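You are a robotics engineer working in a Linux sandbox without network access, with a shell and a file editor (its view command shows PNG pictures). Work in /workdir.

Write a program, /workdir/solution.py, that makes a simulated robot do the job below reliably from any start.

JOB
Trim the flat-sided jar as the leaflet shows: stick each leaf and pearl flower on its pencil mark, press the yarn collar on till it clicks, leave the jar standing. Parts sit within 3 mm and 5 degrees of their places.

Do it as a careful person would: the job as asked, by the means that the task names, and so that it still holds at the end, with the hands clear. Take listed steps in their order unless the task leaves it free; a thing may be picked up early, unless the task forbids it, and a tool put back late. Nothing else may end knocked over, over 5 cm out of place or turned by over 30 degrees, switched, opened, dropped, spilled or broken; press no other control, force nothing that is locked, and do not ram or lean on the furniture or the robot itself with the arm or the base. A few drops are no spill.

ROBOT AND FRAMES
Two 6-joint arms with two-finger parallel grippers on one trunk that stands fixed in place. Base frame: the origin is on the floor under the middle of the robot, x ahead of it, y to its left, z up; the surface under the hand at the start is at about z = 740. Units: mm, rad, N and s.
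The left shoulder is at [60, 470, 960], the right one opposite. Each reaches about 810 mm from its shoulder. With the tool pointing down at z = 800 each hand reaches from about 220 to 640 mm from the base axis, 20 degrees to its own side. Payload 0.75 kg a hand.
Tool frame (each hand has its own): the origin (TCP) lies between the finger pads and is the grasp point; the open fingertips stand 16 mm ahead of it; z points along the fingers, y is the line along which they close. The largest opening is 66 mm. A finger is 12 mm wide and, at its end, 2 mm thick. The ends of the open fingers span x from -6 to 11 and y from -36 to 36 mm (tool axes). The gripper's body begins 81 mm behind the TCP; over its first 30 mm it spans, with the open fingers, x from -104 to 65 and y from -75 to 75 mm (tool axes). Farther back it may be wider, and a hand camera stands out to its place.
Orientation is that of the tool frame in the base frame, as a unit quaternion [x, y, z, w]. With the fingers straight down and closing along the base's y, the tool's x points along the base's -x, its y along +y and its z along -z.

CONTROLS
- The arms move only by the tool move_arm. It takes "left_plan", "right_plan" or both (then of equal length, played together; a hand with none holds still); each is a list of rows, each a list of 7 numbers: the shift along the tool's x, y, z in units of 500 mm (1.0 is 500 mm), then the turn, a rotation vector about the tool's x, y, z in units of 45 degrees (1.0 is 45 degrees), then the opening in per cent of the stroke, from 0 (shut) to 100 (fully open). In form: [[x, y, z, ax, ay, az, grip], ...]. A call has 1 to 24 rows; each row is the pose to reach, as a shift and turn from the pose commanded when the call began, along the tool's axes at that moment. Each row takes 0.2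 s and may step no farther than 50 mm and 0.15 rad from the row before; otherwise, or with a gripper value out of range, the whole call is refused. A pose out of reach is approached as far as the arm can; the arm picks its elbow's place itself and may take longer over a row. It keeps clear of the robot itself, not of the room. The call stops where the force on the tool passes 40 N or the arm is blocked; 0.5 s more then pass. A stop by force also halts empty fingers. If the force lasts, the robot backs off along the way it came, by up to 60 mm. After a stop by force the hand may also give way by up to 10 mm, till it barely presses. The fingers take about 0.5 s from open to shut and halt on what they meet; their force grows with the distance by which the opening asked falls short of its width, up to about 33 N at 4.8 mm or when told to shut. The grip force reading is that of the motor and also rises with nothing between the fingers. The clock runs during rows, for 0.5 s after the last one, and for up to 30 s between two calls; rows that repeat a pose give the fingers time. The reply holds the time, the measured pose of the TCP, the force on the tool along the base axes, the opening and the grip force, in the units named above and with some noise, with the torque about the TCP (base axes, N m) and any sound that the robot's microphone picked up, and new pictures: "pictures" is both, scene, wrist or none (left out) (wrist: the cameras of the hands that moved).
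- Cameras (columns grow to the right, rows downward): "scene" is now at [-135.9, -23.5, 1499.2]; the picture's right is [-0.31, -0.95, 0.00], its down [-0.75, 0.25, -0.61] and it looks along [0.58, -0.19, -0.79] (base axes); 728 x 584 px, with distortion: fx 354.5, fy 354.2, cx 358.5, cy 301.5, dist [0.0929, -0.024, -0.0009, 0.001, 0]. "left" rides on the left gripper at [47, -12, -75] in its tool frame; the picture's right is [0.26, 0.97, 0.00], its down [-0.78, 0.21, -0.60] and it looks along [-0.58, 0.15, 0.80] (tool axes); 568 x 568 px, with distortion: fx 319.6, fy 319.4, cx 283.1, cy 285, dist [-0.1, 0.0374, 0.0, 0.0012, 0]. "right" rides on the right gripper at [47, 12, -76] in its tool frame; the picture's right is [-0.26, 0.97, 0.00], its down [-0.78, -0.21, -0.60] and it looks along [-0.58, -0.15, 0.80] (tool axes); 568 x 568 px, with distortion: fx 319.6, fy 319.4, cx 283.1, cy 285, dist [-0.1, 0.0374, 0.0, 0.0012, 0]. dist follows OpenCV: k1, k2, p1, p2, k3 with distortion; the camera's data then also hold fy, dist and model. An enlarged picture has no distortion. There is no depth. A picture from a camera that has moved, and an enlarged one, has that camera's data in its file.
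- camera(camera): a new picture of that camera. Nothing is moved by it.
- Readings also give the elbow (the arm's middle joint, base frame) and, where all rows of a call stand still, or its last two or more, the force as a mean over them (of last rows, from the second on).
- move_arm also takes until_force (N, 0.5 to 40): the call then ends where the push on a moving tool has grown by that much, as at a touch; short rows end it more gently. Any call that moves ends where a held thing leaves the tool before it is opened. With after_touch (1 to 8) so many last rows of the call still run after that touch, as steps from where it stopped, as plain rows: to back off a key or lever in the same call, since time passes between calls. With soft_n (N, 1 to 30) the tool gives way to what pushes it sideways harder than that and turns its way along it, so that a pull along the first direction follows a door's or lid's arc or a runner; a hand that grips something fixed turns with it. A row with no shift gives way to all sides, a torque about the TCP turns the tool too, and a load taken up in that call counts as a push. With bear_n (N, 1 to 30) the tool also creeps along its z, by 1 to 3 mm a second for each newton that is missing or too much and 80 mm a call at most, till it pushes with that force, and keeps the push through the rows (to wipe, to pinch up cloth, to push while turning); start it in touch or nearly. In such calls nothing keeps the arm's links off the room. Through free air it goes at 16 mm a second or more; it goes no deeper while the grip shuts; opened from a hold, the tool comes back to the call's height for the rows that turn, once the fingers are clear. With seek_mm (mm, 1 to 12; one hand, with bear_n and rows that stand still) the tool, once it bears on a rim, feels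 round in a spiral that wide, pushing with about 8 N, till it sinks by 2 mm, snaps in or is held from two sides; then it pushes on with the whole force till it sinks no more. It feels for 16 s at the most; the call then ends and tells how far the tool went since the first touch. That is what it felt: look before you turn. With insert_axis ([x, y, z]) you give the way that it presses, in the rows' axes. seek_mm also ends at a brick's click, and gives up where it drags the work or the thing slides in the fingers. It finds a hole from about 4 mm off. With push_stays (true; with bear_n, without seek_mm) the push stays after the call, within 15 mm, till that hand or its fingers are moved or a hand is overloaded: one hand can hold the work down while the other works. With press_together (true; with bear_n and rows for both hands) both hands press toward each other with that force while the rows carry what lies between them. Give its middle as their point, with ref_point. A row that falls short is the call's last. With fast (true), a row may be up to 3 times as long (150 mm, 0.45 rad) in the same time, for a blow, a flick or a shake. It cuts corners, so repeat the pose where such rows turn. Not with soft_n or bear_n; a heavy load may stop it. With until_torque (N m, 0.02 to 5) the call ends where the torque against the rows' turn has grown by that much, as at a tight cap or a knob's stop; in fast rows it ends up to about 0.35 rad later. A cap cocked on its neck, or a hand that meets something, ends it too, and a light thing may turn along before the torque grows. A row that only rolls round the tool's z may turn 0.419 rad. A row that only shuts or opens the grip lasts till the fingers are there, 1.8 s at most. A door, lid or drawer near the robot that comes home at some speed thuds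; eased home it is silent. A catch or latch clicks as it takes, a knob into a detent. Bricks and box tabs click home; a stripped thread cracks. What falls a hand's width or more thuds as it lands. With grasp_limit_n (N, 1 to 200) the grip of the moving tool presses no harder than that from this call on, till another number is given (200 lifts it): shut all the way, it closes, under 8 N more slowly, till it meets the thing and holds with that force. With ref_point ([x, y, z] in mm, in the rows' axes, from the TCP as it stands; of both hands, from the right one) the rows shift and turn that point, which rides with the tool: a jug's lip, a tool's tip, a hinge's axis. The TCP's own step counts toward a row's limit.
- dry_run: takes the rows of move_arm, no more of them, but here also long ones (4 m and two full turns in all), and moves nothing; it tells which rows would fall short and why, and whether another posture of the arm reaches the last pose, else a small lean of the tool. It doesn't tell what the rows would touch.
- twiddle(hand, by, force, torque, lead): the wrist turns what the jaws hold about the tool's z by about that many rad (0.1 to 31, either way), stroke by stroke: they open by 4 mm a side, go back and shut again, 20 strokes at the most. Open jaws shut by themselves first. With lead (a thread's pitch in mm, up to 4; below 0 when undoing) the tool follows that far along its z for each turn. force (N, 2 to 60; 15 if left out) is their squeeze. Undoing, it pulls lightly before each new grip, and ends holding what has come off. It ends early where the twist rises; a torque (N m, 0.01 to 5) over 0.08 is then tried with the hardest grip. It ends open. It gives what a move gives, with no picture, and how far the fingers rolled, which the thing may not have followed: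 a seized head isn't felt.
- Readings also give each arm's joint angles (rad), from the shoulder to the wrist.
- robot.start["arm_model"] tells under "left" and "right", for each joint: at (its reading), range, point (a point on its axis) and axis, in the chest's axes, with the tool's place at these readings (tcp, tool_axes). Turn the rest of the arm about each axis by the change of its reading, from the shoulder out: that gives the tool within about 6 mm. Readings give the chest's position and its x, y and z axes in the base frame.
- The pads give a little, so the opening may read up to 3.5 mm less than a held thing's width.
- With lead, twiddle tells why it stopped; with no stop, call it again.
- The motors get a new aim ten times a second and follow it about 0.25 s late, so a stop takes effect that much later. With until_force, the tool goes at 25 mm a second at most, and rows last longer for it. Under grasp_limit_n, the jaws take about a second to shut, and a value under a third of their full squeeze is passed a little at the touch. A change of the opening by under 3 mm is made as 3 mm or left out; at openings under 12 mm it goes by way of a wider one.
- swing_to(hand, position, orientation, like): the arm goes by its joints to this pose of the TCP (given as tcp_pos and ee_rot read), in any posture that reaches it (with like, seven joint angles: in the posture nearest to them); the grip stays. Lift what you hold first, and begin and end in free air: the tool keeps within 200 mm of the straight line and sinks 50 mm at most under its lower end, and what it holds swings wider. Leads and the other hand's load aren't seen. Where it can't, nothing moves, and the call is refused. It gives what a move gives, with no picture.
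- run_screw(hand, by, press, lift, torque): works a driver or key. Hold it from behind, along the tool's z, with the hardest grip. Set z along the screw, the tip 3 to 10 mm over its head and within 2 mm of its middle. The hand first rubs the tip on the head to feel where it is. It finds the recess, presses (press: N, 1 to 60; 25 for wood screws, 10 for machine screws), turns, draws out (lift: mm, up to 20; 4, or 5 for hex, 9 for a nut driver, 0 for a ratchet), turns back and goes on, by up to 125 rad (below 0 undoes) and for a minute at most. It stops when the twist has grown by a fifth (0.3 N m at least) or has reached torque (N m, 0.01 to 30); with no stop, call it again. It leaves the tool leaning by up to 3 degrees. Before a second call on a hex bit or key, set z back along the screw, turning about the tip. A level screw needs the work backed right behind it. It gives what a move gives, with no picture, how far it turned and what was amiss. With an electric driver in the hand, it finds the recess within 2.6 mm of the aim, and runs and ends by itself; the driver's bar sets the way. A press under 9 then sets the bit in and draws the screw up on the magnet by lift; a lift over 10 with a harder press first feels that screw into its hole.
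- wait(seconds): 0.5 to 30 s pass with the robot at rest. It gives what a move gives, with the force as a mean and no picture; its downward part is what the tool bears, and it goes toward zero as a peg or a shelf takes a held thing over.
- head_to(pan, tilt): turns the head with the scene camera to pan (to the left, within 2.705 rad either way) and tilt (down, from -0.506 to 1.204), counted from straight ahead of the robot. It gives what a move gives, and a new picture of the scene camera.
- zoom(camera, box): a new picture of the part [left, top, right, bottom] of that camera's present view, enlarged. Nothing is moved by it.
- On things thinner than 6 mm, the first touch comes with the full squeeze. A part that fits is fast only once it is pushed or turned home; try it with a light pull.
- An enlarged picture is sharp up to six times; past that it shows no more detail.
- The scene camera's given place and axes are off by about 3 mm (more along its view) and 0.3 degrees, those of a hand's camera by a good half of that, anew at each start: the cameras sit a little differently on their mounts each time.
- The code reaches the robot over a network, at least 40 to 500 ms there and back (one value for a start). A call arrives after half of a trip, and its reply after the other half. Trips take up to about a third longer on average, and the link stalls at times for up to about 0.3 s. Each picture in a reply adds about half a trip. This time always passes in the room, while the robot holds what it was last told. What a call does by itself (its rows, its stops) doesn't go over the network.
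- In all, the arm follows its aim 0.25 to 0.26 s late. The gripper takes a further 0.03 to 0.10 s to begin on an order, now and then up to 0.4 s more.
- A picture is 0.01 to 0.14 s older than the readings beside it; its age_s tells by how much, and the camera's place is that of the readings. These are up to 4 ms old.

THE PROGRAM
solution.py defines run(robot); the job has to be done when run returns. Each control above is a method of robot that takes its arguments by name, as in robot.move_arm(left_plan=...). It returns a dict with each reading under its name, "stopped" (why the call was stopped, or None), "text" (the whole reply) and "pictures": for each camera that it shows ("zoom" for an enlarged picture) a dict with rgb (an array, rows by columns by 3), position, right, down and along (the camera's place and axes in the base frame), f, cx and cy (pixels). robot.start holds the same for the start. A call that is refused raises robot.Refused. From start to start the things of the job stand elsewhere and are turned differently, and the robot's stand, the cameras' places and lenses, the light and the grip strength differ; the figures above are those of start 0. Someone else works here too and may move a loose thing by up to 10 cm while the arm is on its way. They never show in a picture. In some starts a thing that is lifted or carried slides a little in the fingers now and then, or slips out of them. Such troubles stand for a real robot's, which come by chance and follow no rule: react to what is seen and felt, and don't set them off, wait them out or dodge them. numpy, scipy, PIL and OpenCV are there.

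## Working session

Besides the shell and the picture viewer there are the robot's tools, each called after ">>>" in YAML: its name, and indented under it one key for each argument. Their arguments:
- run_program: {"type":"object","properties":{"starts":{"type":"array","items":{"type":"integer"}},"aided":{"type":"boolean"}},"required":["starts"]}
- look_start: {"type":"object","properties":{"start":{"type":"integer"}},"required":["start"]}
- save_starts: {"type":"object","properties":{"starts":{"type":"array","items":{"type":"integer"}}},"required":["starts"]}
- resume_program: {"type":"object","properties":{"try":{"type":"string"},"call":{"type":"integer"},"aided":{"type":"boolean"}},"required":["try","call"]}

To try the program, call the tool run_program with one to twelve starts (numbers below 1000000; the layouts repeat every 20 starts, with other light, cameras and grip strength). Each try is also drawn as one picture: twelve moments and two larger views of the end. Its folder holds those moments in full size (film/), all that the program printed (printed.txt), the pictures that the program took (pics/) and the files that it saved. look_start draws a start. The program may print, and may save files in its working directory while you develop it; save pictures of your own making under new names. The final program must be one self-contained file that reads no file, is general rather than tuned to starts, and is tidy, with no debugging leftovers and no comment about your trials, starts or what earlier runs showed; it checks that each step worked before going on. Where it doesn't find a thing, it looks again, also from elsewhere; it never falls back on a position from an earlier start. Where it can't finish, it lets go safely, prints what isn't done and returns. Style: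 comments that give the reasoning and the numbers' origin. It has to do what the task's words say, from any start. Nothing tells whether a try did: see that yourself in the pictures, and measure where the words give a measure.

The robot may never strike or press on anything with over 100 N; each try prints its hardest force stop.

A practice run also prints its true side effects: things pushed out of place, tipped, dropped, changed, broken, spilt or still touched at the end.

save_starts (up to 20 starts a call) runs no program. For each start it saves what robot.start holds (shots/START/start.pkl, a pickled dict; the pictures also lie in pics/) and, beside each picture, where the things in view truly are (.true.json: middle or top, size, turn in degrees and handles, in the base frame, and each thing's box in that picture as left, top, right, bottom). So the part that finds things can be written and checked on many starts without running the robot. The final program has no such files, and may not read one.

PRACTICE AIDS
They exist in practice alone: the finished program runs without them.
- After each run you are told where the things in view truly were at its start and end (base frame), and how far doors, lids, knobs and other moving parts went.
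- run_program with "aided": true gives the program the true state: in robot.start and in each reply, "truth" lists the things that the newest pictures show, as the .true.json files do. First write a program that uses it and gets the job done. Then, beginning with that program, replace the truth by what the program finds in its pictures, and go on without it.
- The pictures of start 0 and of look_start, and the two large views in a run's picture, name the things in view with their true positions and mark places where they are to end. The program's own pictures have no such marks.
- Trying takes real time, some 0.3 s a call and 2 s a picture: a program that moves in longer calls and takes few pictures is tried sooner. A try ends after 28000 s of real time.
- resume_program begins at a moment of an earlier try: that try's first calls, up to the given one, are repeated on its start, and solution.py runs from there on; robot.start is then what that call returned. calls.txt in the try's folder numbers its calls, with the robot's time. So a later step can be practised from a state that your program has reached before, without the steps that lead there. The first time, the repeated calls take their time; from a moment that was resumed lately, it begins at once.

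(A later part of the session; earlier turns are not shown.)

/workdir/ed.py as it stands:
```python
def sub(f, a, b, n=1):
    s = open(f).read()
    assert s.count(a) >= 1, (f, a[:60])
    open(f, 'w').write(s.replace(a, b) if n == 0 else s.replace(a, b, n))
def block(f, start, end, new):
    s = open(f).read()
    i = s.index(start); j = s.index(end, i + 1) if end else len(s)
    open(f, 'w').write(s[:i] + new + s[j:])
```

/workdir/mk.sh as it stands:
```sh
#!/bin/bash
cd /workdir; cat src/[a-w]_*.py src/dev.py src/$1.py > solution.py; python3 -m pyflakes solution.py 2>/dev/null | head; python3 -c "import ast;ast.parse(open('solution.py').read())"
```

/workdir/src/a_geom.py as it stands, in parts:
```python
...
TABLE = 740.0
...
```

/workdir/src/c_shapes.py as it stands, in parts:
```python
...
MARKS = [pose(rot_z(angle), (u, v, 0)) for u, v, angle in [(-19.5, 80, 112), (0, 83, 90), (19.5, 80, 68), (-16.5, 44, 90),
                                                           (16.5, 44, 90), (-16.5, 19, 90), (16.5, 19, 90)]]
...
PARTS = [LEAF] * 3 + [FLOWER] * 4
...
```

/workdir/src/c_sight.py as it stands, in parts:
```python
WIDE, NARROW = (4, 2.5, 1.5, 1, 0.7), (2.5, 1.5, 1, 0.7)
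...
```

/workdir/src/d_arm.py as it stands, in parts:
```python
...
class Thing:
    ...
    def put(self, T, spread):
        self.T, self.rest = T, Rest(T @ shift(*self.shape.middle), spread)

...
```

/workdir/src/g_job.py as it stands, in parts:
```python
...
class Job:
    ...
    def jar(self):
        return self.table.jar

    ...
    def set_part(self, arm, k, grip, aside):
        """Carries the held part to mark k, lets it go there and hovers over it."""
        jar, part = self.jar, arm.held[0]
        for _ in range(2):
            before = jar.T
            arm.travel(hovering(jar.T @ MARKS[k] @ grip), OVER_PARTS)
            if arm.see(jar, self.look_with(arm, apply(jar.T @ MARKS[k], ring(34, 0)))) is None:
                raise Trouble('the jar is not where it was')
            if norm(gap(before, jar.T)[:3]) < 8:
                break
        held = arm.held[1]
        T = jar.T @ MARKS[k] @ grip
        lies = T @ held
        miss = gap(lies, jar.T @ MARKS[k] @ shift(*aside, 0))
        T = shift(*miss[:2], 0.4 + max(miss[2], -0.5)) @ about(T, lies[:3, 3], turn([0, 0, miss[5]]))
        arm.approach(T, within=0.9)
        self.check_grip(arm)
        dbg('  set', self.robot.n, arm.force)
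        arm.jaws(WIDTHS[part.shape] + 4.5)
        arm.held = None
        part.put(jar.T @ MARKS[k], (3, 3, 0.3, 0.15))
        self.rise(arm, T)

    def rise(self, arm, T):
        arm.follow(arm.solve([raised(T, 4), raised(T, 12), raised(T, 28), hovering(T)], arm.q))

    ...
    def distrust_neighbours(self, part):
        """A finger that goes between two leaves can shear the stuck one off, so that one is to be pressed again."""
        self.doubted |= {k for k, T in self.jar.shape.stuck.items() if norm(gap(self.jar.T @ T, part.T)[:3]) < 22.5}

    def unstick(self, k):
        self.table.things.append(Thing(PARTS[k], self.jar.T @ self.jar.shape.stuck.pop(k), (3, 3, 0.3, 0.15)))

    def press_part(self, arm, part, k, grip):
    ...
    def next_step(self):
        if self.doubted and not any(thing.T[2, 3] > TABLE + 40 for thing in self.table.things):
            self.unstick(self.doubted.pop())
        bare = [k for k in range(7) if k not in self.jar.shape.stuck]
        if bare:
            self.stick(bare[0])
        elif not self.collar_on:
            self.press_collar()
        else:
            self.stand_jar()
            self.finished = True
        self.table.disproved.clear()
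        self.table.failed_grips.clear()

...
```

View /workdir/pics/m.png

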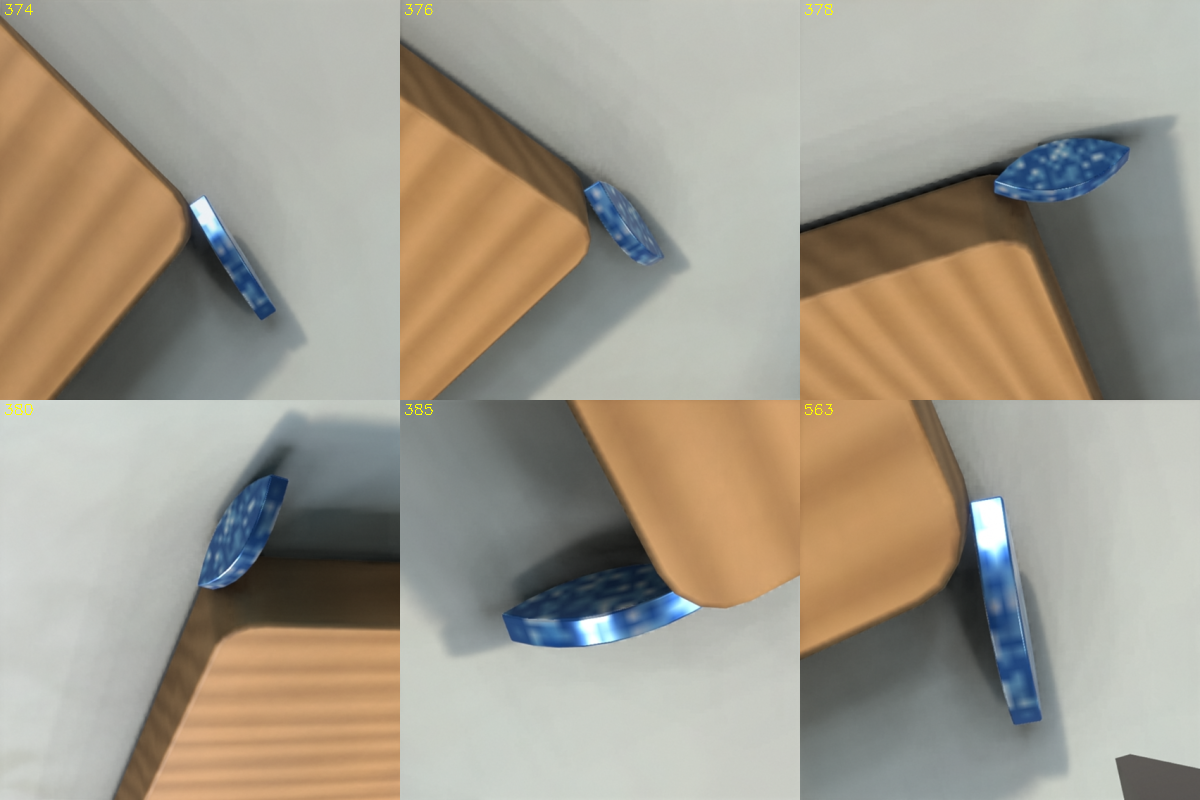

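```bash
cd /workdir; python3 - <<'E'
from ed import *
f='src/g_job.py'
sub(f,"""        if self.doubted and not any(thing.T[2, 3] > TABLE + 40 for thing in self.table.things):
            self.unstick(self.doubted.pop())
""","""        doubted = self.doubted & set(self.jar.shape.stuck)
        if doubted and not any(thing.shape in PARTS and thing.T[2, 3] > TABLE + 45 for thing in self.table.things):
            self.unstick(min(doubted))
""")
sub(f,"""    def unstick(self, k):
""","""    def unstick(self, k):
        self.doubted.discard(k)
""")
sub(f,"""        part.put(jar.T @ MARKS[k], (3, 3, 0.3, 0.15))
        self.rise(arm, T)""","""        part.put(jar.T @ MARKS[k], (3, 3, 0.3, 0.15))
        self.distrust_neighbours(part)
        self.rise(arm, T)""")
E
cat mock.py; cat src/f_scene.py
```

```text
# kinematic mock: perfect sight, to find reach problems.  python3 mock.py [layouts] 
from off import *
import re,traceback,off
LAG*=0; GIVE*=0; DRIFT*=0
def layout(n):
    txt=open('/workdir/starts.txt').read().split('--- ')[1+n]; out=[]
    for l in txt.split('\n')[1:]:
        m=re.match(r'\s+(.*?) \[(.*?)\] \[(.*?)\] (\S+) (\S+)',l)
        if m: out.append((m[1],np.array(eval(m[2])),float(m[4]),float(m[5])))
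    return out
class World:
    Refused=RuntimeError
    def __init__(s,n,rng=None):
        r,_=load(n); s.start=r.start; s.n=0; L=layout(n); s.log=[]
        s.k={a:Arm(r,a) for a in('left','right')}; s.cmd={a:s.k[a].fk(s.k[a].q)[0] for a in s.k}; s.open={a:66 for a in s.k}; s.held={}
        s.things=[]; s.boards=[]; s.leaflet=(np.array([2000,0,873.]),-90)
        for name,c,yaw,tilt in L:
            if 'jar' in name and 'leaflet' not in name: s.jar=Thing(Jar(),standing(c[0],c[1],yaw),[1]*4)
            elif 'board' in name: s.boards.append(pose(rot_z(yaw),(c[0],c[1],740)))
            elif 'leaflet' in name: s.leaflet=(c,yaw)
            elif 'collar' in name: s.things.append(Thing(COLLAR,pose(rot_z(yaw)@rot_y(tilt),c),[1]*4))
            elif 'leaf' in name: s.things.append(Thing(LEAF,pose(rot_z(yaw),(c[0],c[1],770)),[1]*4))
            elif 'flower' in name: s.things.append(Thing(FLOWER,pose(rot_z(yaw),(c[0],c[1],770)),[1]*4))
        s.boards.sort(key=lambda B:-B[1,3])
        for shape,B,P in((LEAF,s.boards[0],[(35.3,-65),(35.3,0),(35.3,65)]),(FLOWER,s.boards[1],[(-45.6,-45.8),(29.4,-45.8),(-45.6,29.2),(29.4,29.2)])):
            for p in P:
                T=B@shift(*p,30)
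                if not any(t.shape is shape and norm(t.T[:3,3]-T[:3,3])<25 for t in s.things): s.things.append(Thing(shape,T,[1]*4)); s.log.append('added')
        s.boards.sort(key=lambda B:-B[1,3]); s.pic=Picture(r.start['pictures']['scene']); s.far=0
    def reply(s,**k):
        r=dict(stopped=None,text='',clock=s.n,**k)
        for a,A in s.k.items():
            T=A.fk(A.q)[0]; r.update({a+'_ee_rot':Rotation.from_matrix(T[:3,:3]).as_quat(),a+'_tcp_pos':T[:3,3],a+'_joint angles':np.insert(A.q,2,0),a+'_grip_width':s.open[a],a+'_ft_force':[0,0,15]})
        return r
    def swing_to(s,hand,position,orientation,like):
        s.k[hand].q=np.array(like)[JOINTS]; s.cmd[hand]=s.k[hand].fk(s.k[hand].q)[0]; return s.reply()
    def move_arm(s,left_plan=None,right_plan=None,**o):
        s.n+=1; a='left' if left_plan else 'right'; rows=left_plan or right_plan; A=s.k[a]; C=s.cmd[a]; text=''
        for row in rows:
            T=C@pose(turn(np.array(row[3:6])*np.pi/4),np.array(row[:3])*500); lim=A.limits; A.limits=lim+[-.03,.03]; q=A.ik(T,A.q); A.limits=lim
            if q is None or (apply(T,BODY)<[186,np.inf,830]).all(1).any(): text='out of reach'; s.log.append(('short',a,T[:3,3].round(),q is None)); break
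            A.q=q; s.cmd[a]=T; s.watch(a,T)
        w=rows[-1][6]*.655; T=s.cmd[a]
        if a in s.held:
            t,h=s.held[a]
            if t is s.jar:
                for x in s.things:
                    if getattr(x,'on',0): x.T=T@h@inv(t.T)@x.T
            t.T=T@h
            if w>s.open[a]+1: del s.held[a]; s.release(t)
        elif w<1:
            for t in s.things+[s.jar]:
                if t.shape in PARTS and getattr(t,'on',0): continue
                p=apply(inv(T),apply(t.T,NECK if t is s.jar else t.shape.middle))
                if abs(p[0]-3)<12 and abs(p[1])<s.open[a]/2 and -8<p[2]<17.5 and s.open[a]>5: s.held[a]=(t,inv(T)@t.T); s.open[a]=width(t.shape,inv(T)@t.T)-1; break
        if a not in s.held: s.open[a]=w
        r=s.reply(heard='snap'); r['text']=text; return r
    def release(s,t):
        if t is s.jar:
            z=t.T[:3,2]; s.jar.T=standing(*apply(t.T,NECK)[:2],heading(t.T)) if is_upright(t.T) else lying(*t.T[:2,3],heading(t.T))
        else:
            n=t.T[2,2]; low=apply(t.T,t.shape.cloud)[:,2].min(); s.log.append(('rel',round(n,2))) if n<.9 else 0
            if t.shape is COLLAR and low>830: return
            up=n>.33 or t.shape is COLLAR
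            t.T=t.shape.posed(rot_z(heading(t.T) if n>.9 else np.random.uniform(0,360))@rot_x(0 if up else 180),t.middle)
            t.T=raised(t.T,LEVELS[abs(LEVELS-low).argmin()]-apply(t.T,t.shape.cloud)[:,2].min()); t.on=t.T[2,3]>785
    def watch(s,a,T):
        c,yaw=s.leaflet; P=apply(T,[(-104,0,-81),(-104,0,-111),(65,0,-81),(0,75,-81),(0,-75,-81),(0,36,16),(0,-36,16)])
        Q=apply(inv(pose(rot_z(yaw),c)),P); near=(abs(Q[:,0])<200)&(P[:,2]<1010)
        if near.any(): s.far=max(s.far,(150+Q[:,1]-(P[:,2]-873)*.45)[near].max())
def patch(W):
    def true(thing):
        if thing.shape.__class__ is Jar: return W.jar
        return min((t for t in W.things if t.shape is thing.shape),key=lambda t:norm(t.T[:3,3]-thing.T[:3,3]))
    class F: face_shown=True; share=1; good=True; pearls=1
    class P:
        def hide(s,*a): pass
    def see(s,thing,picture=None,others=()):
        T=true(thing).T
        if norm(T[:3,3]-thing.T[:3,3])>40: return None
        if thing.shape in PARTS: T=T@pose(rot_z(thing.shape.period*round(wrap(heading(thing.T)-heading(T))/thing.shape.period)))
        thing.T=T; s.seen=getattr(s,'seen',0)+1; return F
    Arm.see=see; Arm.locate=lambda s,t:0; Arm.look_at=lambda s,*a:P(); Arm.find_mount=lambda s:setattr(s,'mount',s.mount.copy())
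    Arm.doubt=lambda s,t,T:1.0 if getattr(s,'seen',0)>=3 else 2.5
    def rec(p,shape,T,*a): f=F(); f.T=T; return f
    off.__dict__['recognise']=rec; off.__dict__['glitter']=lambda *a:0; off.__dict__['Fit']=lambda p,sh,T,*a:rec(p,sh,T)
    def examine(s,arm,part):
        t=true(part); views=close_views(arm,s.table,part); W.views=getattr(W,'views',[])+[[round(np.degrees(np.arccos(((V@arm.mount)[2,3]-part.middle[2])/norm((V@arm.mount)[:3,3]-part.middle)))) for V in views]]
        if len(views)<3: W.log.append(('views',arm.name,len(views)))
        if norm(t.middle-part.middle)>30 or len(views)<2: raise Trouble('not examined')
        for V in views[:3]: s.alone(arm).travel(V,s.over)
        part.put(t.T,[1]*4)
    def hover_over(s,arm,part,T):
        arm.travel(hovering(T),s.over+40)
        if norm(true(part).middle-part.middle)>6: raise Trouble('moved')
        return T
    Job.examine=examine; Job.hover_over=hover_over
    Scene.__init__=lambda s,r,p:setattr(s,'whole',W.pic); Scene.find_boards=lambda s:W.boards; Scene.find_leaflet=lambda s:pose(rot_z(W.leaflet[1]+90),(*W.leaflet[0][:2],740))@shift(-96,0,0)
    Scene.find_jar=lambda s,sh,l:(W.jar.T,True)
    Scene.find_loose=lambda s,tb,w:tb.things.extend([Thing(t.shape,t.T,[1]*4) for t in W.things if not (getattr(t,'on',0) and any(norm((tb.jar.T@T)[:3,3]-t.T[:3,3])<6 for T in tb.jar.shape.stuck.values()))])
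def trial(n,change=None):
    W=World(n); patch(W); out=[]
    if change: change(W)
    off.__dict__.setdefault('cb0',choose_bed)
    def cb(*a):
        t=time.time(); J=off.cb0(*a); out.append(('bed %.0f,%.0f,%.0f %.0fs'%(*J[:2,3],heading(J),time.time()-t),)); return J
    off.choose_bed=cb
    off.__dict__['dbg']=lambda *a,**k:out.append(a) if a[0] in('CARRY','TIP','TROUBLE',' REGRIP') else 0
    off.__dict__['print']=lambda *a,**k:0
    J=Job(W); J.left.bias*=0; J.right.bias*=0
    try: J.work()
    except Exception: out.append((traceback.format_exc()[-600:],))
    return W,J,out
def report(n,W,J,out,tag=''):
    builtins.print(n,tag,'OK' if not J.left_to_do() else 'FAIL',W.n,'leaflet %.0f'%(W.far-150),apply(W.jar.T,NECK)[:2].round(),round(heading(W.jar.T)),' '.join(a[0][0]+a[2][0]+str(a[3][:2].round()) if a[0]=='CARRY' else 'T'+a[3][0] if a[0]=='TIP' else 'R'+a[2][0]+a[3][4:] if a[0]==' REGRIP' else str(a[-1]) for a in out)[:400],W.log[:2],flush=True)
if __name__=='__main__':
    for n in [int(a) for a in sys.argv[1:]] or range(20): report(n,*trial(n))
class Scene:
    """The head's camera, which finds things to about 8 mm while both arms are parked."""

    def __init__(self, robot, pan):
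        self.robot = robot
        self.whole = Picture(robot.head_to(pan=pan, tilt=0.95)['pictures']['scene'])
        self.whole.cast = self.whole.grey_cast()

    def look_at(self, points, margin):
        reply = self.robot.zoom(camera='scene', box=self.whole.box(points, margin))
        return Picture(reply['pictures']['zoom'], self.whole.cast)

    def find_boards(self):
        guesses = [pose(rot_z(angle), (0, 0, TABLE)) for angle in range(0, 180, 8)]
        fits = [Fit([self.whole], BOARD, T, [20, 20, 2, 0.003, 0.003, 0.2])
                for _, T in scan(self.whole, BOARD, guesses, (450, 0), (170, 525), 350)[:4]]
        boards = [fit.T for fit in fits if fit.share > 0.65][:2]
        if len(boards) < 2:
            raise Trouble('the two boards are not to be seen')
        return sorted(boards, key=lambda B: -B[1, 3])

    def find_leaflet(self):
        guesses = [pose(rot_z(angle), (0, 0, TABLE)) for angle in range(-28, 29, 4)]
        for _, T in scan(self.whole, LEAFLET, guesses, (720, 0), (150, 350), 100)[:3]:
            fit = Fit([self.whole], LEAFLET, T, [20, 20, 2, 0.003, 0.02, 0.2], (5, 3, 2, 1.5, 1))
            if fit.share > 0.6:
                return fit.T
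        raise Trouble('the leaflet is not to be seen')

    def find_jar(self, shape, last):
        """The jar's pose, standing or lying, and whether it is known which of its wide sides has the marks."""
        on_side = pose(rot_y(90), (25, 0, -12))
        kinds = [[standing(0, 0, yaw) for yaw in range(0, 180, 15)],
                 [lying(0, 0, yaw) for yaw in range(0, 360, 12)],
                 [lying(0, 0, yaw) @ on_side for yaw in range(0, 360, 12)]]
        if last is not None and not is_upright(last):
            kinds[:2] = kinds[1::-1]
        spread = [20, 20, 3, 0.005, 0.005, 0.2]
        for guesses in kinds:
            for _, T in scan(self.whole, shape, guesses, (450, 0), (190, 330), 110)[:3]:
                rough = Fit([self.whole], shape, T, spread, (5, 3, 2, 2))
                if rough.share < 0.55:
                    continue
                picture = self.look_at(apply(rough.T, shape.cloud), 25)
                fits = [Fit([picture], shape, J, spread) for J in (rough.T, flipped(rough.T))]
                dbg('  jar?', rough.T[:3, 3], [(round(f.share, 2), round(f.face, 2), f.face_shown) for f in fits])
                fits.sort(key=lambda fit: (fit.good, fit.face_shown, -fit.T[1, 2]))
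                if fits[1].good:
                    found = fits[1].T
                    level = min((J for T in guesses for J in (T, flipped(T))), key=lambda J: norm(gap(J, found)[3:]))
                    J = pose(turn([0, 0, gap(level, found)[5]]) @ level[:3, :3], [*found[:2, 3], level[2, 3]])
                    return J, fits[0].face_shown or fits[1].face_shown
        raise Trouble('the jar is not to be seen')

    def find_loose(self, table, wanted):
        """Looks on the boards first, then round them, till as many loose things as are wanted are on the table: first
        for those that lie as they were laid out, then for fallen ones."""
        steps = [(0, 0), (80, 100), (80, -100), (-80, 100), (-80, -100)]
        middles, pictures = [B[:2, 3] + step for step in steps for B in table.boards], {}
        for fallen in (False, True):
            for i, middle in enumerate(middles):
                if len(table.things) < sum(wanted.values()):
                    pictures[i] = pictures.get(i) or self.look_at([*middle, TABLE + 25], 160)
                    find_loose(pictures[i], middle, 180, table, wanted, fallen, sure=0.87)


def resting(T, shape, eye, table):
    """Moves a pose along the line of sight to what the thing can lie on: with the doubt about its height."""
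    middle, lowest = apply(T, shape.middle), apply(T, shape.cloud)[:, 2].min()

    def at(height):
        return shift(*(middle - eye) * (height - lowest) / (middle[2] - eye[2])) @ T

    on_jar = apply(at(TABLE + 50), shape.middle)
    u, v, _ = apply(inv(table.jar.T), on_jar)
    if table.jar.T[2, 2] > 0.9 and abs(u) < 32 and 2 < v < 107 and not table.ruled_out(on_jar):
        return at(TABLE + 50), 2
    if table.off_boards(apply(at(TABLE + 18), shape.middle)) < 0:
        return at(TABLE + (18 if shape is COLLAR else 26)), 6
    return at(TABLE), 2


def stands_out(picture, T):
    """Whether the middle of a flower is lighter than what is round it, by 15 per cent: it is white on both sides."""
    middle = apply(T, FLOWER.middle)
    inner, outer = (np.median(sample(picture.tints(middle, 0.5), picture.project(middle + ring(r, 0))[None])[..., 2]) for r in (2, 13))
    return inner - outer > 0.14


def find_loose(picture, middle, half, table, wanted, fallen, sure):
    """Adds what a picture shows in a square round `middle` to the table's things, up to the numbers wanted."""
    jar = table.jar
    laid_out = {COLLAR: [np.eye(3)] + [rot_z(a) @ rot_y(40) for a in range(0, 360, 30)],
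                LEAF: [rot_z(a) for a in range(0, 180, 12)], FLOWER: [np.eye(3)]}
    picture.hide(apply(table.leaflet, LEAFLET.cloud))
    if jar.T[2, 2] < 0.9:
        picture.hide(apply(jar.T, jar.shape.cloud))
    for shape, least in ((COLLAR, 0.25), (LEAF, 0.4), (FLOWER, 0.22)):
        missing = wanted.get(shape, 0) - sum(thing.shape is shape for thing in table.things)
        if not missing:
            continue
        for other, T in table.others():
            picture.hide(apply(T, other.cloud * 1.15))
        guesses = [shape.posed(R, (0, 0, TABLE + 25)) for R in (attitudes(shape, 20) if fallen else laid_out[shape])]
        slack = 0.2 if fallen or shape is COLLAR else 0.003
        for score, T in scan(picture, shape, guesses, middle, (half, half), 120)[:30]:
            if score < least or not missing:
                break
            fit = Fit([picture], shape, T, [3, 3, 2, slack, slack, 0.2])
            T, height = resting(fit.T, shape, picture.T[:3, 3], table)
            place = apply(T, shape.middle)
            right = (fit.share > 0.65 and (shape is not FLOWER or stands_out(picture, fit.T)) if fallen
                     else fit.good and fit.pearls > 0.035)
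            dbg('  loose?', fallen, shape.kind, place, f'{score:.2f} {fit.share:.2f} {fit.pearls:.2f}') if right else 0
            if (not right or table.within(place) < -130 or table.off_leaflet(place) < 5 or table.ruled_out(place)
                    or any(norm((place - apply(U, other.middle))[:2]) < 10 for other, U in table.others())):
                continue
            if fallen and fit.share < sure:
                table.hints.append(place)
            else:
                table.things.append(Thing(shape, T, (6, 6, height, 1.0 if shape is FLOWER else 0.1)))
                missing -= 1
```

```bash
cd /workdir; cp -r src old/src_067; (timeout 500 python3 mock.py 0 1 5 12 16 | cut -c1-160); ./mk.sh x6
```

```text
0  OK 264 leaflet -118 [332.  -8.] 30 bed 362,-92,30 0s Cr[ 374. -114.] Tr Tr Cr[332.  -8.] []
1  OK 279 leaflet -150 [332.  -2.] 25 bed 350,-92,25 0s Cr[ 361. -115.] Tr Tr Cr[332.  -2.] Rl 0 to -45 []
5  OK 266 leaflet -150 [368.  -2.] 45 bed 416,-68,45 0s Cr[434. -86.] Tr Tr Cr[368.  -2.] []
12  OK 283 leaflet -150 [332.  -2.] 50 bed 434,-56,50 3s Cr[453. -72.] Tr Tr Cr[332.  -2.] Rl 0 to -30 []
16  OK 267 leaflet -150 [332.  -2.] 30 bed 362,-80,30 0s Cr[ 374. -102.] Tr Tr Cr[332.  -2.] []
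```

>>> run_program:
  starts: [142,144,145,146,147,151,152,153,154,156,157,159]

```text
start 142: the program ran to its end; ended at 730 s after 423 calls; force stops 0; side effects: none; picture: runs/067_start142/film.png
truly, at the start (base frame, mm): flat-sided jar middle [505.0, -50.0, 804.0], turned -90.0 degrees; glitter leaf middle [401.0, 195.0, 772.0], turned -79.0 degrees; glitter leaf middle [465.0, 208.0, 772.0], turned -79.0 degrees; glitter leaf middle [529.0, 220.0, 772.0], turned -79.0 degrees; large pearl flower middle [426.0, -208.0, 773.0], turned -101.0 degrees; large pearl flower middle [413.0, -282.0, 773.0], turned -84.0 degrees; large pearl flower middle [500.0, -222.0, 773.0], turned -67.0 degrees; large pearl flower middle [486.0, -296.0, 773.0], turned -50.0 degrees; yarn collar middle [343.0, 281.0, 766.0], turned -163.0 degrees; flower board middle [462.0, -261.0, 755.0], turned -101.0 degrees; leaf board middle [458.0, 242.0, 755.0], turned -79.0 degrees
truly, at the end (base frame, mm): flat-sided jar middle [360.0, -1.0, 804.0], turned 28.0 degrees; glitter leaf middle [354.0, -35.0, 821.0], turned 28.0 degrees; glitter leaf middle [374.0, -25.0, 822.0], turned -152.0 degrees; glitter leaf middle [390.0, -16.0, 819.0], turned -152.0 degrees; large pearl flower middle [358.0, -35.0, 782.0], turned 28.0 degrees; large pearl flower middle [359.0, -34.0, 760.0], turned -152.0 degrees; large pearl flower middle [387.0, -19.0, 784.0], turned 28.0 degrees; large pearl flower middle [387.0, -19.0, 758.0], turned 28.0 degrees; yarn collar middle [360.0, -1.0, 860.0], turned 108.0 degrees; flower board middle [461.0, -261.0, 755.0], turned -100.0 degrees; leaf board middle [457.0, 242.0, 755.0], turned -79.0 degrees
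The jar is trimmed.

start 144: the program ran to its end; ended at 731 s after 408 calls; force stops 0; side effects: none; picture: runs/067_start144/film.png
truly, at the start (base frame, mm): flat-sided jar middle [505.0, -50.0, 804.0], turned -90.0 degrees; glitter leaf middle [396.0, 196.0, 772.0], turned -98.0 degrees; glitter leaf middle [461.0, 188.0, 772.0], turned -98.0 degrees; glitter leaf middle [525.0, 179.0, 772.0], turned -98.0 degrees; large pearl flower middle [461.0, -256.0, 773.0], turned -88.0 degrees; large pearl flower middle [464.0, -331.0, 773.0], turned -71.0 degrees; large pearl flower middle [536.0, -254.0, 773.0], turned -54.0 degrees; large pearl flower middle [539.0, -328.0, 773.0], turned -37.0 degrees; yarn collar middle [555.0, 254.0, 766.0], turned 118.0 degrees; leaf board middle [466.0, 222.0, 755.0], turned -98.0 degrees; flower board middle [508.0, -299.0, 755.0], turned -88.0 degrees
truly, at the end (base frame, mm): flat-sided jar middle [357.0, -6.0, 804.0], turned 38.0 degrees; glitter leaf middle [360.0, -39.0, 820.0], turned 38.0 degrees; glitter leaf middle [374.0, -27.0, 823.0], turned -138.0 degrees; glitter leaf middle [389.0, -16.0, 820.0], turned -142.0 degrees; large pearl flower middle [362.0, -39.0, 783.0], turned 38.0 degrees; large pearl flower middle [362.0, -39.0, 758.0], turned 38.0 degrees; large pearl flower middle [388.0, -18.0, 784.0], turned 39.0 degrees; large pearl flower middle [388.0, -18.0, 758.0], turned 38.0 degrees; yarn collar middle [357.0, -6.0, 860.0], turned 158.0 degrees; flower board middle [504.0, -300.0, 755.0], turned -88.0 degrees; leaf board middle [465.0, 222.0, 755.0], turned -98.0 degrees
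Looking again: the fingers did not close on the part alone
The jar is trimmed.

start 145: the program ran to its end; ended at 701 s after 391 calls; force stops 0; side effects: none; picture: runs/067_start145/film.png
truly, at the start (base frame, mm): flat-sided jar middle [505.0, -150.0, 804.0], turned -90.0 degrees; glitter leaf middle [391.0, 131.0, 772.0], turned -106.0 degrees; glitter leaf middle [453.0, 113.0, 772.0], turned -106.0 degrees; glitter leaf middle [516.0, 95.0, 772.0], turned -106.0 degrees; large pearl flower middle [440.0, -368.0, 773.0], turned -91.0 degrees; large pearl flower middle [438.0, -443.0, 773.0], turned -74.0 degrees; large pearl flower middle [515.0, -370.0, 773.0], turned -57.0 degrees; yarn collar middle [534.0, 222.0, 766.0], turned -15.0 degrees; leaf board middle [463.0, 147.0, 755.0], turned -106.0 degrees
truly, at the end (base frame, mm): flat-sided jar middle [360.0, -1.0, 804.0], turned 37.0 degrees; glitter leaf middle [361.0, -34.0, 820.0], turned 37.0 degrees; glitter leaf middle [376.0, -23.0, 823.0], turned -95.0 degrees; glitter leaf middle [392.0, -10.0, 821.0], turned 37.0 degrees; large pearl flower middle [364.0, -33.0, 784.0], turned 37.0 degrees; large pearl flower middle [365.0, -33.0, 758.0], turned 37.0 degrees; large pearl flower middle [390.0, -14.0, 784.0], turned 37.0 degrees; large pearl flower middle [389.0, -14.0, 759.0], turned 37.0 degrees; yarn collar middle [360.0, -1.0, 860.0], turned -123.0 degrees; flower board middle [482.0, -414.0, 755.0], turned -91.0 degrees; leaf board middle [459.0, 148.0, 755.0], turned -106.0 degrees
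The jar is trimmed.

start 146: the program ran to its end; ended at 810 s after 423 calls; force stops 0; side effects: none; picture: runs/067_start146/film.png
truly, at the start (base frame, mm): flat-sided jar middle [455.0, 50.0, 804.0], turned -90.0 degrees; glitter leaf middle [341.0, 308.0, 772.0], turned -77.0 degrees; glitter leaf middle [405.0, 322.0, 772.0], turned -77.0 degrees; glitter leaf middle [468.0, 336.0, 772.0], turned -77.0 degrees; large pearl flower middle [389.0, -188.0, 773.0], turned -88.0 degrees; large pearl flower middle [391.0, -262.0, 773.0], turned -71.0 degrees; large pearl flower middle [464.0, -185.0, 773.0], turned -54.0 degrees; large pearl flower middle [466.0, -260.0, 773.0], turned -37.0 degrees; yarn collar middle [444.0, 439.0, 766.0], turned -30.0 degrees; leaf board middle [397.0, 356.0, 755.0], turned -77.0 degrees; flower board middle [436.0, -231.0, 755.0], turned -88.0 degrees; jar leaflet middle [676.0, -47.0, 873.0], turned -91.0 degrees
truly, at the end (base frame, mm): flat-sided jar middle [335.0, -2.0, 804.0], turned 34.0 degrees; glitter leaf middle [336.0, -34.0, 819.0], turned 34.0 degrees; glitter leaf middle [351.0, -24.0, 825.0], turned 31.0 degrees; glitter leaf middle [366.0, -13.0, 820.0], turned -146.0 degrees; large pearl flower middle [336.0, -35.0, 782.0], turned 34.0 degrees; large pearl flower middle [337.0, -34.0, 759.0], turned 34.0 degrees; large pearl flower middle [366.0, -15.0, 784.0], turned 34.0 degrees; large pearl flower middle [364.0, -16.0, 759.0], turned 34.0 degrees; yarn collar middle [335.0, -2.0, 860.0], turned -48.0 degrees; leaf board middle [397.0, 356.0, 755.0], turned -77.0 degrees; flower board middle [435.0, -232.0, 755.0], turned -88.0 degrees
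The jar is trimmed.

start 147: the program ran to its end; ended at 803 s after 423 calls; force stops 0; side effects: none; picture: runs/067_start147/film.png
truly, at the start (base frame, mm): flat-sided jar middle [455.0, -100.0, 804.0], turned -90.0 degrees; glitter leaf middle [349.0, 137.0, 772.0], turned -86.0 degrees; glitter leaf middle [414.0, 141.0, 772.0], turned -86.0 degrees; glitter leaf middle [478.0, 145.0, 772.0], turned -86.0 degrees; large pearl flower middle [337.0, -269.0, 773.0], turned -92.0 degrees; large pearl flower middle [334.0, -344.0, 773.0], turned -75.0 degrees; large pearl flower middle [412.0, -272.0, 773.0], turned -58.0 degrees; large pearl flower middle [409.0, -347.0, 773.0], turned -41.0 degrees; yarn collar middle [514.0, 232.0, 766.0], turned -16.0 degrees; flower board middle [380.0, -316.0, 755.0], turned -92.0 degrees; leaf board middle [411.0, 176.0, 755.0], turned -86.0 degrees; jar leaflet middle [703.0, -12.0, 873.0], turned -86.0 degrees
truly, at the end (base frame, mm): flat-sided jar middle [336.0, -8.0, 804.0], turned 26.0 degrees; glitter leaf middle [331.0, -40.0, 819.0], turned 26.0 degrees; glitter leaf middle [347.0, -32.0, 823.0], turned -153.0 degrees; glitter leaf middle [365.0, -24.0, 821.0], turned -154.0 degrees; large pearl flower middle [334.0, -40.0, 782.0], turned 26.0 degrees; large pearl flower middle [334.0, -40.0, 757.0], turned 26.0 degrees; large pearl flower middle [363.0, -26.0, 783.0], turned 26.0 degrees; large pearl flower middle [363.0, -26.0, 758.0], turned 26.0 degrees; yarn collar middle [336.0, -8.0, 860.0], turned -77.0 degrees; flower board middle [379.0, -316.0, 755.0], turned -92.0 degrees; leaf board middle [409.0, 177.0, 755.0], turned -86.0 degrees
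The jar is trimmed.

start 151: the program ran to its end; ended at 799 s after 449 calls; force stops 0; side effects: none; picture: runs/067_start151/film.png
truly, at the start (base frame, mm): flat-sided jar middle [455.0, 0.0, 804.0], turned -90.0 degrees; glitter leaf middle [353.0, 254.0, 772.0], turned -96.0 degrees; glitter leaf middle [418.0, 247.0, 772.0], turned -96.0 degrees; glitter leaf middle [483.0, 241.0, 772.0], turned -96.0 degrees; large pearl flower middle [378.0, -257.0, 773.0], turned -77.0 degrees; large pearl flower middle [395.0, -330.0, 773.0], turned -60.0 degrees; large pearl flower middle [451.0, -240.0, 773.0], turned -43.0 degrees; large pearl flower middle [468.0, -313.0, 773.0], turned -26.0 degrees; yarn collar middle [548.0, 283.0, 763.0], turned -104.0 degrees; leaf board middle [422.0, 282.0, 755.0], turned -96.0 degrees; flower board middle [432.0, -291.0, 755.0], turned -77.0 degrees; jar leaflet middle [691.0, -101.0, 873.0], turned -91.0 degrees
truly, at the end (base frame, mm): flat-sided jar middle [329.0, -9.0, 804.0], turned 23.0 degrees; glitter leaf middle [322.0, -41.0, 819.0], turned 23.0 degrees; glitter leaf middle [339.0, -33.0, 823.0], turned -152.0 degrees; glitter leaf middle [358.0, -26.0, 820.0], turned 23.0 degrees; large pearl flower middle [324.0, -41.0, 784.0], turned 23.0 degrees; large pearl flower middle [324.0, -41.0, 759.0], turned 23.0 degrees; large pearl flower middle [355.0, -28.0, 784.0], turned 23.0 degrees; large pearl flower middle [355.0, -28.0, 758.0], turned 23.0 degrees; yarn collar middle [329.0, -9.0, 860.0], turned 38.0 degrees; leaf board middle [421.0, 282.0, 755.0], turned -96.0 degrees; flower board middle [431.0, -292.0, 755.0], turned -77.0 degrees
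The jar is trimmed.

start 152: the program ran to its end; ended at 904 s after 432 calls; force stops 0; side effects: none; picture: runs/067_start152/film.png
truly, at the start (base frame, mm): flat-sided jar middle [448.0, -44.0, 804.0], turned 5.0 degrees; glitter leaf middle [360.0, 343.0, 772.0], turned -100.0 degrees; glitter leaf middle [424.0, 331.0, 772.0], turned -100.0 degrees; glitter leaf middle [488.0, 320.0, 772.0], turned -100.0 degrees; large pearl flower middle [423.0, -184.0, 773.0], turned -114.0 degrees; large pearl flower middle [392.0, -252.0, 773.0], turned -97.0 degrees; large pearl flower middle [492.0, -215.0, 773.0], turned -80.0 degrees; large pearl flower middle [461.0, -283.0, 773.0], turned -63.0 degrees; yarn collar middle [564.0, 392.0, 762.0], turned 78.0 degrees; flower board middle [446.0, -244.0, 755.0], turned -114.0 degrees; leaf board middle [430.0, 366.0, 755.0], turned -100.0 degrees
truly, at the end (base frame, mm): flat-sided jar middle [335.0, -3.0, 804.0], turned 42.0 degrees; glitter leaf middle [353.0, -22.0, 823.0], turned 45.0 degrees; glitter leaf middle [339.0, -36.0, 821.0], turned 42.0 degrees; glitter leaf middle [367.0, -10.0, 821.0], turned -138.0 degrees; large pearl flower middle [341.0, -35.0, 784.0], turned 42.0 degrees; large pearl flower middle [342.0, -34.0, 758.0], turned 42.0 degrees; large pearl flower middle [365.0, -13.0, 785.0], turned -138.0 degrees; large pearl flower middle [366.0, -13.0, 757.0], turned 42.0 degrees; yarn collar middle [335.0, -3.0, 860.0], turned -6.0 degrees; leaf board middle [427.0, 366.0, 755.0], turned -100.0 degrees; flower board middle [445.0, -244.0, 755.0], turned -114.0 degrees
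The jar is trimmed.

start 153: the program ran to its end; ended at 663 s after 372 calls; force stops 0; side effects: none; picture: runs/067_start153/film.png
truly, at the start (base frame, mm): flat-sided jar middle [455.0, -100.0, 804.0], turned -90.0 degrees; glitter leaf middle [347.0, 169.0, 772.0], turned -100.0 degrees; glitter leaf middle [411.0, 157.0, 772.0], turned -100.0 degrees; glitter leaf middle [475.0, 146.0, 772.0], turned -100.0 degrees; large pearl flower middle [425.0, -277.0, 773.0], turned -87.0 degrees; large pearl flower middle [429.0, -351.0, 773.0], turned -70.0 degrees; large pearl flower middle [500.0, -273.0, 773.0], turned -53.0 degrees; yarn collar middle [498.0, 273.0, 766.0], turned -56.0 degrees; leaf board middle [418.0, 192.0, 755.0], turned -100.0 degrees; flower board middle [472.0, -319.0, 755.0], turned -87.0 degrees; jar leaflet middle [721.0, -97.0, 873.0], turned -87.0 degrees
truly, at the end (base frame, mm): flat-sided jar middle [338.0, -4.0, 804.0], turned 20.0 degrees; glitter leaf middle [329.0, -36.0, 821.0], turned 20.0 degrees; glitter leaf middle [347.0, -29.0, 822.0], turned -161.0 degrees; glitter leaf middle [366.0, -22.0, 819.0], turned -160.0 degrees; large pearl flower middle [332.0, -36.0, 782.0], turned 20.0 degrees; large pearl flower middle [332.0, -36.0, 758.0], turned 20.0 degrees; large pearl flower middle [363.0, -25.0, 782.0], turned 20.0 degrees; large pearl flower middle [363.0, -25.0, 760.0], turned 20.0 degrees; yarn collar middle [338.0, -4.0, 860.0], turned -96.0 degrees; flower board middle [471.0, -320.0, 755.0], turned -87.0 degrees; leaf board middle [417.0, 192.0, 755.0], turned -100.0 degrees
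The jar is trimmed.

start 154: the program ran to its end; ended at 729 s after 408 calls; force stops 0; side effects: none; picture: runs/067_start154/film.png
truly, at the start (base frame, mm): flat-sided jar middle [455.0, -150.0, 804.0], turned -90.0 degrees; glitter leaf middle [338.0, 121.0, 772.0], turned -101.0 degrees; glitter leaf middle [401.0, 108.0, 772.0], turned -101.0 degrees; glitter leaf middle [465.0, 96.0, 772.0], turned -101.0 degrees; large pearl flower middle [382.0, -359.0, 773.0], turned -89.0 degrees; large pearl flower middle [383.0, -434.0, 773.0], turned -72.0 degrees; large pearl flower middle [457.0, -358.0, 773.0], turned -55.0 degrees; large pearl flower middle [458.0, -433.0, 773.0], turned -38.0 degrees; yarn collar middle [502.0, 232.0, 763.0], turned -117.0 degrees; leaf board middle [408.0, 143.0, 755.0], turned -101.0 degrees; flower board middle [427.0, -403.0, 755.0], turned -89.0 degrees
truly, at the end (base frame, mm): flat-sided jar middle [324.0, -10.0, 804.0], turned 22.0 degrees; glitter leaf middle [316.0, -43.0, 819.0], turned 22.0 degrees; glitter leaf middle [334.0, -36.0, 821.0], turned -156.0 degrees; glitter leaf middle [353.0, -28.0, 819.0], turned -158.0 degrees; large pearl flower middle [320.0, -42.0, 784.0], turned 22.0 degrees; large pearl flower middle [320.0, -42.0, 758.0], turned 22.0 degrees; large pearl flower middle [349.0, -31.0, 784.0], turned 22.0 degrees; large pearl flower middle [350.0, -30.0, 757.0], turned 22.0 degrees; yarn collar middle [324.0, -10.0, 860.0], turned -155.0 degrees; flower board middle [427.0, -403.0, 755.0], turned -89.0 degrees; leaf board middle [406.0, 144.0, 755.0], turned -101.0 degrees
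The jar is trimmed.

start 156: the program ran to its end; ended at 766 s after 423 calls; force stops 0; side effects: none; picture: runs/067_start156/film.png
truly, at the start (base frame, mm): flat-sided jar middle [427.0, -95.0, 804.0], turned -3.0 degrees; glitter leaf middle [349.0, 271.0, 772.0], turned -105.0 degrees; glitter leaf middle [411.0, 253.0, 772.0], turned -105.0 degrees; glitter leaf middle [474.0, 236.0, 772.0], turned -105.0 degrees; large pearl flower middle [422.0, -244.0, 773.0], turned -101.0 degrees; large pearl flower middle [407.0, -317.0, 773.0], turned -84.0 degrees; large pearl flower middle [496.0, -258.0, 773.0], turned -67.0 degrees; large pearl flower middle [481.0, -332.0, 773.0], turned -50.0 degrees; yarn collar middle [509.0, 353.0, 766.0], turned -63.0 degrees; leaf board middle [421.0, 287.0, 755.0], turned -105.0 degrees; flower board middle [457.0, -296.0, 755.0], turned -101.0 degrees; jar leaflet middle [735.0, 25.0, 873.0], turned -85.0 degrees
truly, at the end (base frame, mm): flat-sided jar middle [329.0, -6.0, 804.0], turned 22.0 degrees; glitter leaf middle [322.0, -38.0, 819.0], turned 22.0 degrees; glitter leaf middle [339.0, -32.0, 824.0], turned 11.0 degrees; glitter leaf middle [356.0, -25.0, 820.0], turned -158.0 degrees; large pearl flower middle [323.0, -39.0, 783.0], turned 22.0 degrees; large pearl flower middle [324.0, -39.0, 758.0], turned 22.0 degrees; large pearl flower middle [354.0, -27.0, 784.0], turned 22.0 degrees; large pearl flower middle [355.0, -27.0, 759.0], turned 22.0 degrees; yarn collar middle [329.0, -6.0, 860.0], turned -71.0 degrees; leaf board middle [419.0, 288.0, 755.0], turned -106.0 degrees; flower board middle [456.0, -297.0, 755.0], turned -101.0 degrees
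Looking again: a part is not where it was
The jar is trimmed.

start 157: the program ran to its end; ended at 859 s after 429 calls; force stops 0; side effects: none; picture: runs/067_start157/film.png
truly, at the start (base frame, mm): flat-sided jar middle [505.0, -50.0, 804.0], turned -90.0 degrees; glitter leaf middle [397.0, 230.0, 772.0], turned -104.0 degrees; glitter leaf middle [460.0, 214.0, 772.0], turned -104.0 degrees; glitter leaf middle [523.0, 199.0, 772.0], turned -104.0 degrees; large pearl flower middle [469.0, -224.0, 773.0], turned -102.0 degrees; large pearl flower middle [453.0, -297.0, 773.0], turned -85.0 degrees; large pearl flower middle [543.0, -240.0, 773.0], turned -68.0 degrees; large pearl flower middle [526.0, -313.0, 773.0], turned -51.0 degrees; yarn collar middle [587.0, 329.0, 762.0], turned 20.0 degrees; leaf board middle [468.0, 248.0, 755.0], turned -104.0 degrees; flower board middle [504.0, -278.0, 755.0], turned -102.0 degrees
truly, at the end (base frame, mm): flat-sided jar middle [367.0, -3.0, 804.0], turned 35.0 degrees; glitter leaf middle [367.0, -36.0, 820.0], turned 35.0 degrees; glitter leaf middle [383.0, -25.0, 823.0], turned -147.0 degrees; glitter leaf middle [398.0, -14.0, 819.0], turned -145.0 degrees; large pearl flower middle [370.0, -35.0, 783.0], turned 35.0 degrees; large pearl flower middle [370.0, -36.0, 759.0], turned -145.0 degrees; large pearl flower middle [396.0, -17.0, 783.0], turned 35.0 degrees; large pearl flower middle [396.0, -17.0, 759.0], turned 35.0 degrees; yarn collar middle [367.0, -3.0, 860.0], turned 3.0 degrees; flower board middle [502.0, -279.0, 755.0], turned -102.0 degrees; leaf board middle [466.0, 249.0, 755.0], turned -104.0 degrees
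Looking again: the right arm fell short: stopped in row 7 (right hand): the held thing left the tool; the commanded pose is now the measured one
The jar is trimmed.

start 159: the program ran to its end; ended at 856 s after 387 calls; force stops 0; side effects: none; picture: runs/067_start159/film.png
truly, at the start (base frame, mm): flat-sided jar middle [405.0, -150.0, 804.0], turned -90.0 degrees; glitter leaf middle [310.0, 100.0, 772.0], turned -96.0 degrees; glitter leaf middle [375.0, 93.0, 772.0], turned -96.0 degrees; glitter leaf middle [440.0, 87.0, 772.0], turned -96.0 degrees; large pearl flower middle [377.0, -410.0, 773.0], turned -90.0 degrees; large pearl flower middle [377.0, -485.0, 773.0], turned -73.0 degrees; large pearl flower middle [452.0, -409.0, 773.0], turned -56.0 degrees; large pearl flower middle [452.0, -484.0, 773.0], turned -39.0 degrees; yarn collar middle [446.0, 201.0, 766.0], turned -75.0 degrees; leaf board middle [379.0, 128.0, 755.0], turned -96.0 degrees; flower board middle [422.0, -455.0, 755.0], turned -90.0 degrees; jar leaflet middle [677.0, -158.0, 873.0], turned -90.0 degrees
truly, at the end (base frame, mm): flat-sided jar middle [301.0, -26.0, 804.0], turned 20.0 degrees; glitter leaf middle [293.0, -58.0, 818.0], turned 20.0 degrees; glitter leaf middle [310.0, -52.0, 823.0], turned -160.0 degrees; glitter leaf middle [328.0, -45.0, 820.0], turned -160.0 degrees; large pearl flower middle [293.0, -59.0, 783.0], turned 20.0 degrees; large pearl flower middle [295.0, -58.0, 759.0], turned 20.0 degrees; large pearl flower middle [326.0, -47.0, 784.0], turned 20.0 degrees; large pearl flower middle [326.0, -47.0, 759.0], turned 20.0 degrees; yarn collar middle [301.0, -26.0, 860.0], turned -171.0 degrees; flower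 board middle [421.0, -454.0, 755.0], turned -90.0 degrees; leaf board middle [376.0, 129.0, 755.0], turned -96.0 degrees
The jar is trimmed.
```

```bash
cd /workdir; ls runs/067_start146 | head -20; for s in 142 144 145 146 147 151 152 153 154 156 157 159; do echo -n "$s: "; grep -A3 pressed runs/067_start$s/dbg.txt | grep OFF | awk '{gsub(/[\[\]]/," "); printf "%s(%.1f,%.1f,%.1f) ", $2,$3,$4,$6}'; echo; done
```

```text
calls.txt
dbg.txt
film
film.png
pics
printed.txt
rec.pkl
solution.py
142: 0(1.9,0.6,0.2) 1(-1.0,-1.5,0.3) 0(1.6,0.6,0.1) 2(-0.4,-0.3,0.8) 1(-1.3,-1.5,0.2) 3(-1.4,0.7,-0.3) 4(0.1,0.8,0.1) 5(0.4,-0.2,0.2) 3(-1.7,0.9,0.0) 6(-1.0,0.9,-0.0) 
144: 0(-0.0,-1.0,0.1) 1(0.0,-0.3,0.3) 0(0.0,-1.0,0.0) 2(0.2,0.5,0.2) 1(0.1,-0.3,0.5) 3(-0.9,0.4,0.2) 4(0.4,0.1,0.3) 5(-0.6,-0.0,0.1) 6(-0.6,-0.7,0.4) 
145: 0(-0.4,-0.0,-0.1) 1(-0.2,0.2,0.2) 0(-0.3,-0.1,-0.4) 2(1.4,-0.3,0.5) 1(-0.2,0.3,0.4) 3(0.7,-1.0,0.2) 4(0.3,-0.0,1.0) 5(-0.2,-1.4,0.5) 6(0.5,0.4,0.8) 
146: 0(-1.4,-1.3,0.1) 1(1.4,-0.4,-1.1) 0(-1.6,-1.3,0.0) 2(0.3,0.7,-0.5) 1(1.5,-0.4,-0.2) 3(-1.4,1.0,0.2) 4(-0.0,-1.8,0.2) 5(0.5,-0.6,1.5) 6(0.2,0.1,0.7) 
147: 0(-1.1,-0.8,1.4) 1(0.1,0.3,-0.4) 0(-1.4,-0.8,1.4) 2(1.0,-0.3,1.0) 1(0.3,0.3,-0.4) 3(-1.2,-0.7,-0.1) 4(-1.1,0.1,0.3) 5(-1.1,-0.9,0.2) 6(-0.6,-0.7,-0.1) 
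151: 0(-0.6,0.1,-0.1) 1(0.2,-0.2,-0.0) 0(-0.9,-0.0,-0.2) 2(-0.1,-0.8,-0.2) 1(0.2,-0.3,-0.1) 3(0.1,0.4,-0.1) 4(0.1,-0.2,0.2) 5(0.0,-0.1,0.3) 6(-0.5,-0.1,0.2) 
152: 0(0.7,-1.0,-1.9) 1(-0.0,-0.8,0.1) 0(0.8,-0.9,-1.9) 2(1.2,0.7,0.9) 1(0.1,-0.7,0.3) 3(0.5,0.5,1.4) 4(1.0,1.1,0.4) 5(-0.7,-1.4,1.2) 6(-1.7,-0.3,1.0) 
153: 0(0.7,-0.8,-0.3) 1(-0.4,-0.2,0.1) 0(0.5,-0.9,-0.3) 2(-0.0,-0.7,-0.0) 1(-0.2,-0.2,0.1) 3(-1.6,0.3,-0.6) 4(-1.2,-0.4,-0.9) 5(-1.0,0.2,0.1) 6(1.6,-0.6,-0.2) 
154: 0(-1.0,0.2,0.1) 1(-1.2,0.2,-0.2) 0(-1.1,0.1,0.1) 2(-0.4,-0.8,0.1) 1(-1.3,0.1,-0.1) 3(0.7,-1.1,-0.9) 4(0.4,0.5,-1.2) 5(-0.9,-1.2,-0.4) 6(-1.4,-0.2,0.0) 
156: 0(-1.5,-1.2,0.6) 1(1.6,-0.1,0.6) 0(-1.4,-1.1,0.4) 2(0.1,1.0,-2.2) 1(1.6,-0.1,0.6) 3(-0.2,1.4,-0.4) 4(0.6,1.2,-0.6) 5(-0.8,-0.3,0.4) 6(0.0,-0.2,-0.1) 
157: 0(-0.5,-1.4,0.2) 1(0.5,-1.1,0.2) 0(-0.7,-1.4,0.4) 2(-0.2,-0.2,0.3) 1(0.5,-1.1,0.2) 3(-1.1,-1.1,0.0) 4(-0.1,0.3,0.1) 5(-0.4,-0.1,1.0) 6(0.2,-0.1,0.6) 
159: 0(-1.7,-0.6,0.7) 1(-0.0,0.0,-0.5) 0(-1.9,-0.7,0.6) 2(-0.2,0.2,-0.1) 1(0.1,0.0,-0.5) 3(-0.7,1.1,-0.6) 4(0.3,-0.9,-1.1) 5(0.3,-0.2,-0.0) 6(0.6,-0.8,0.6) 
```

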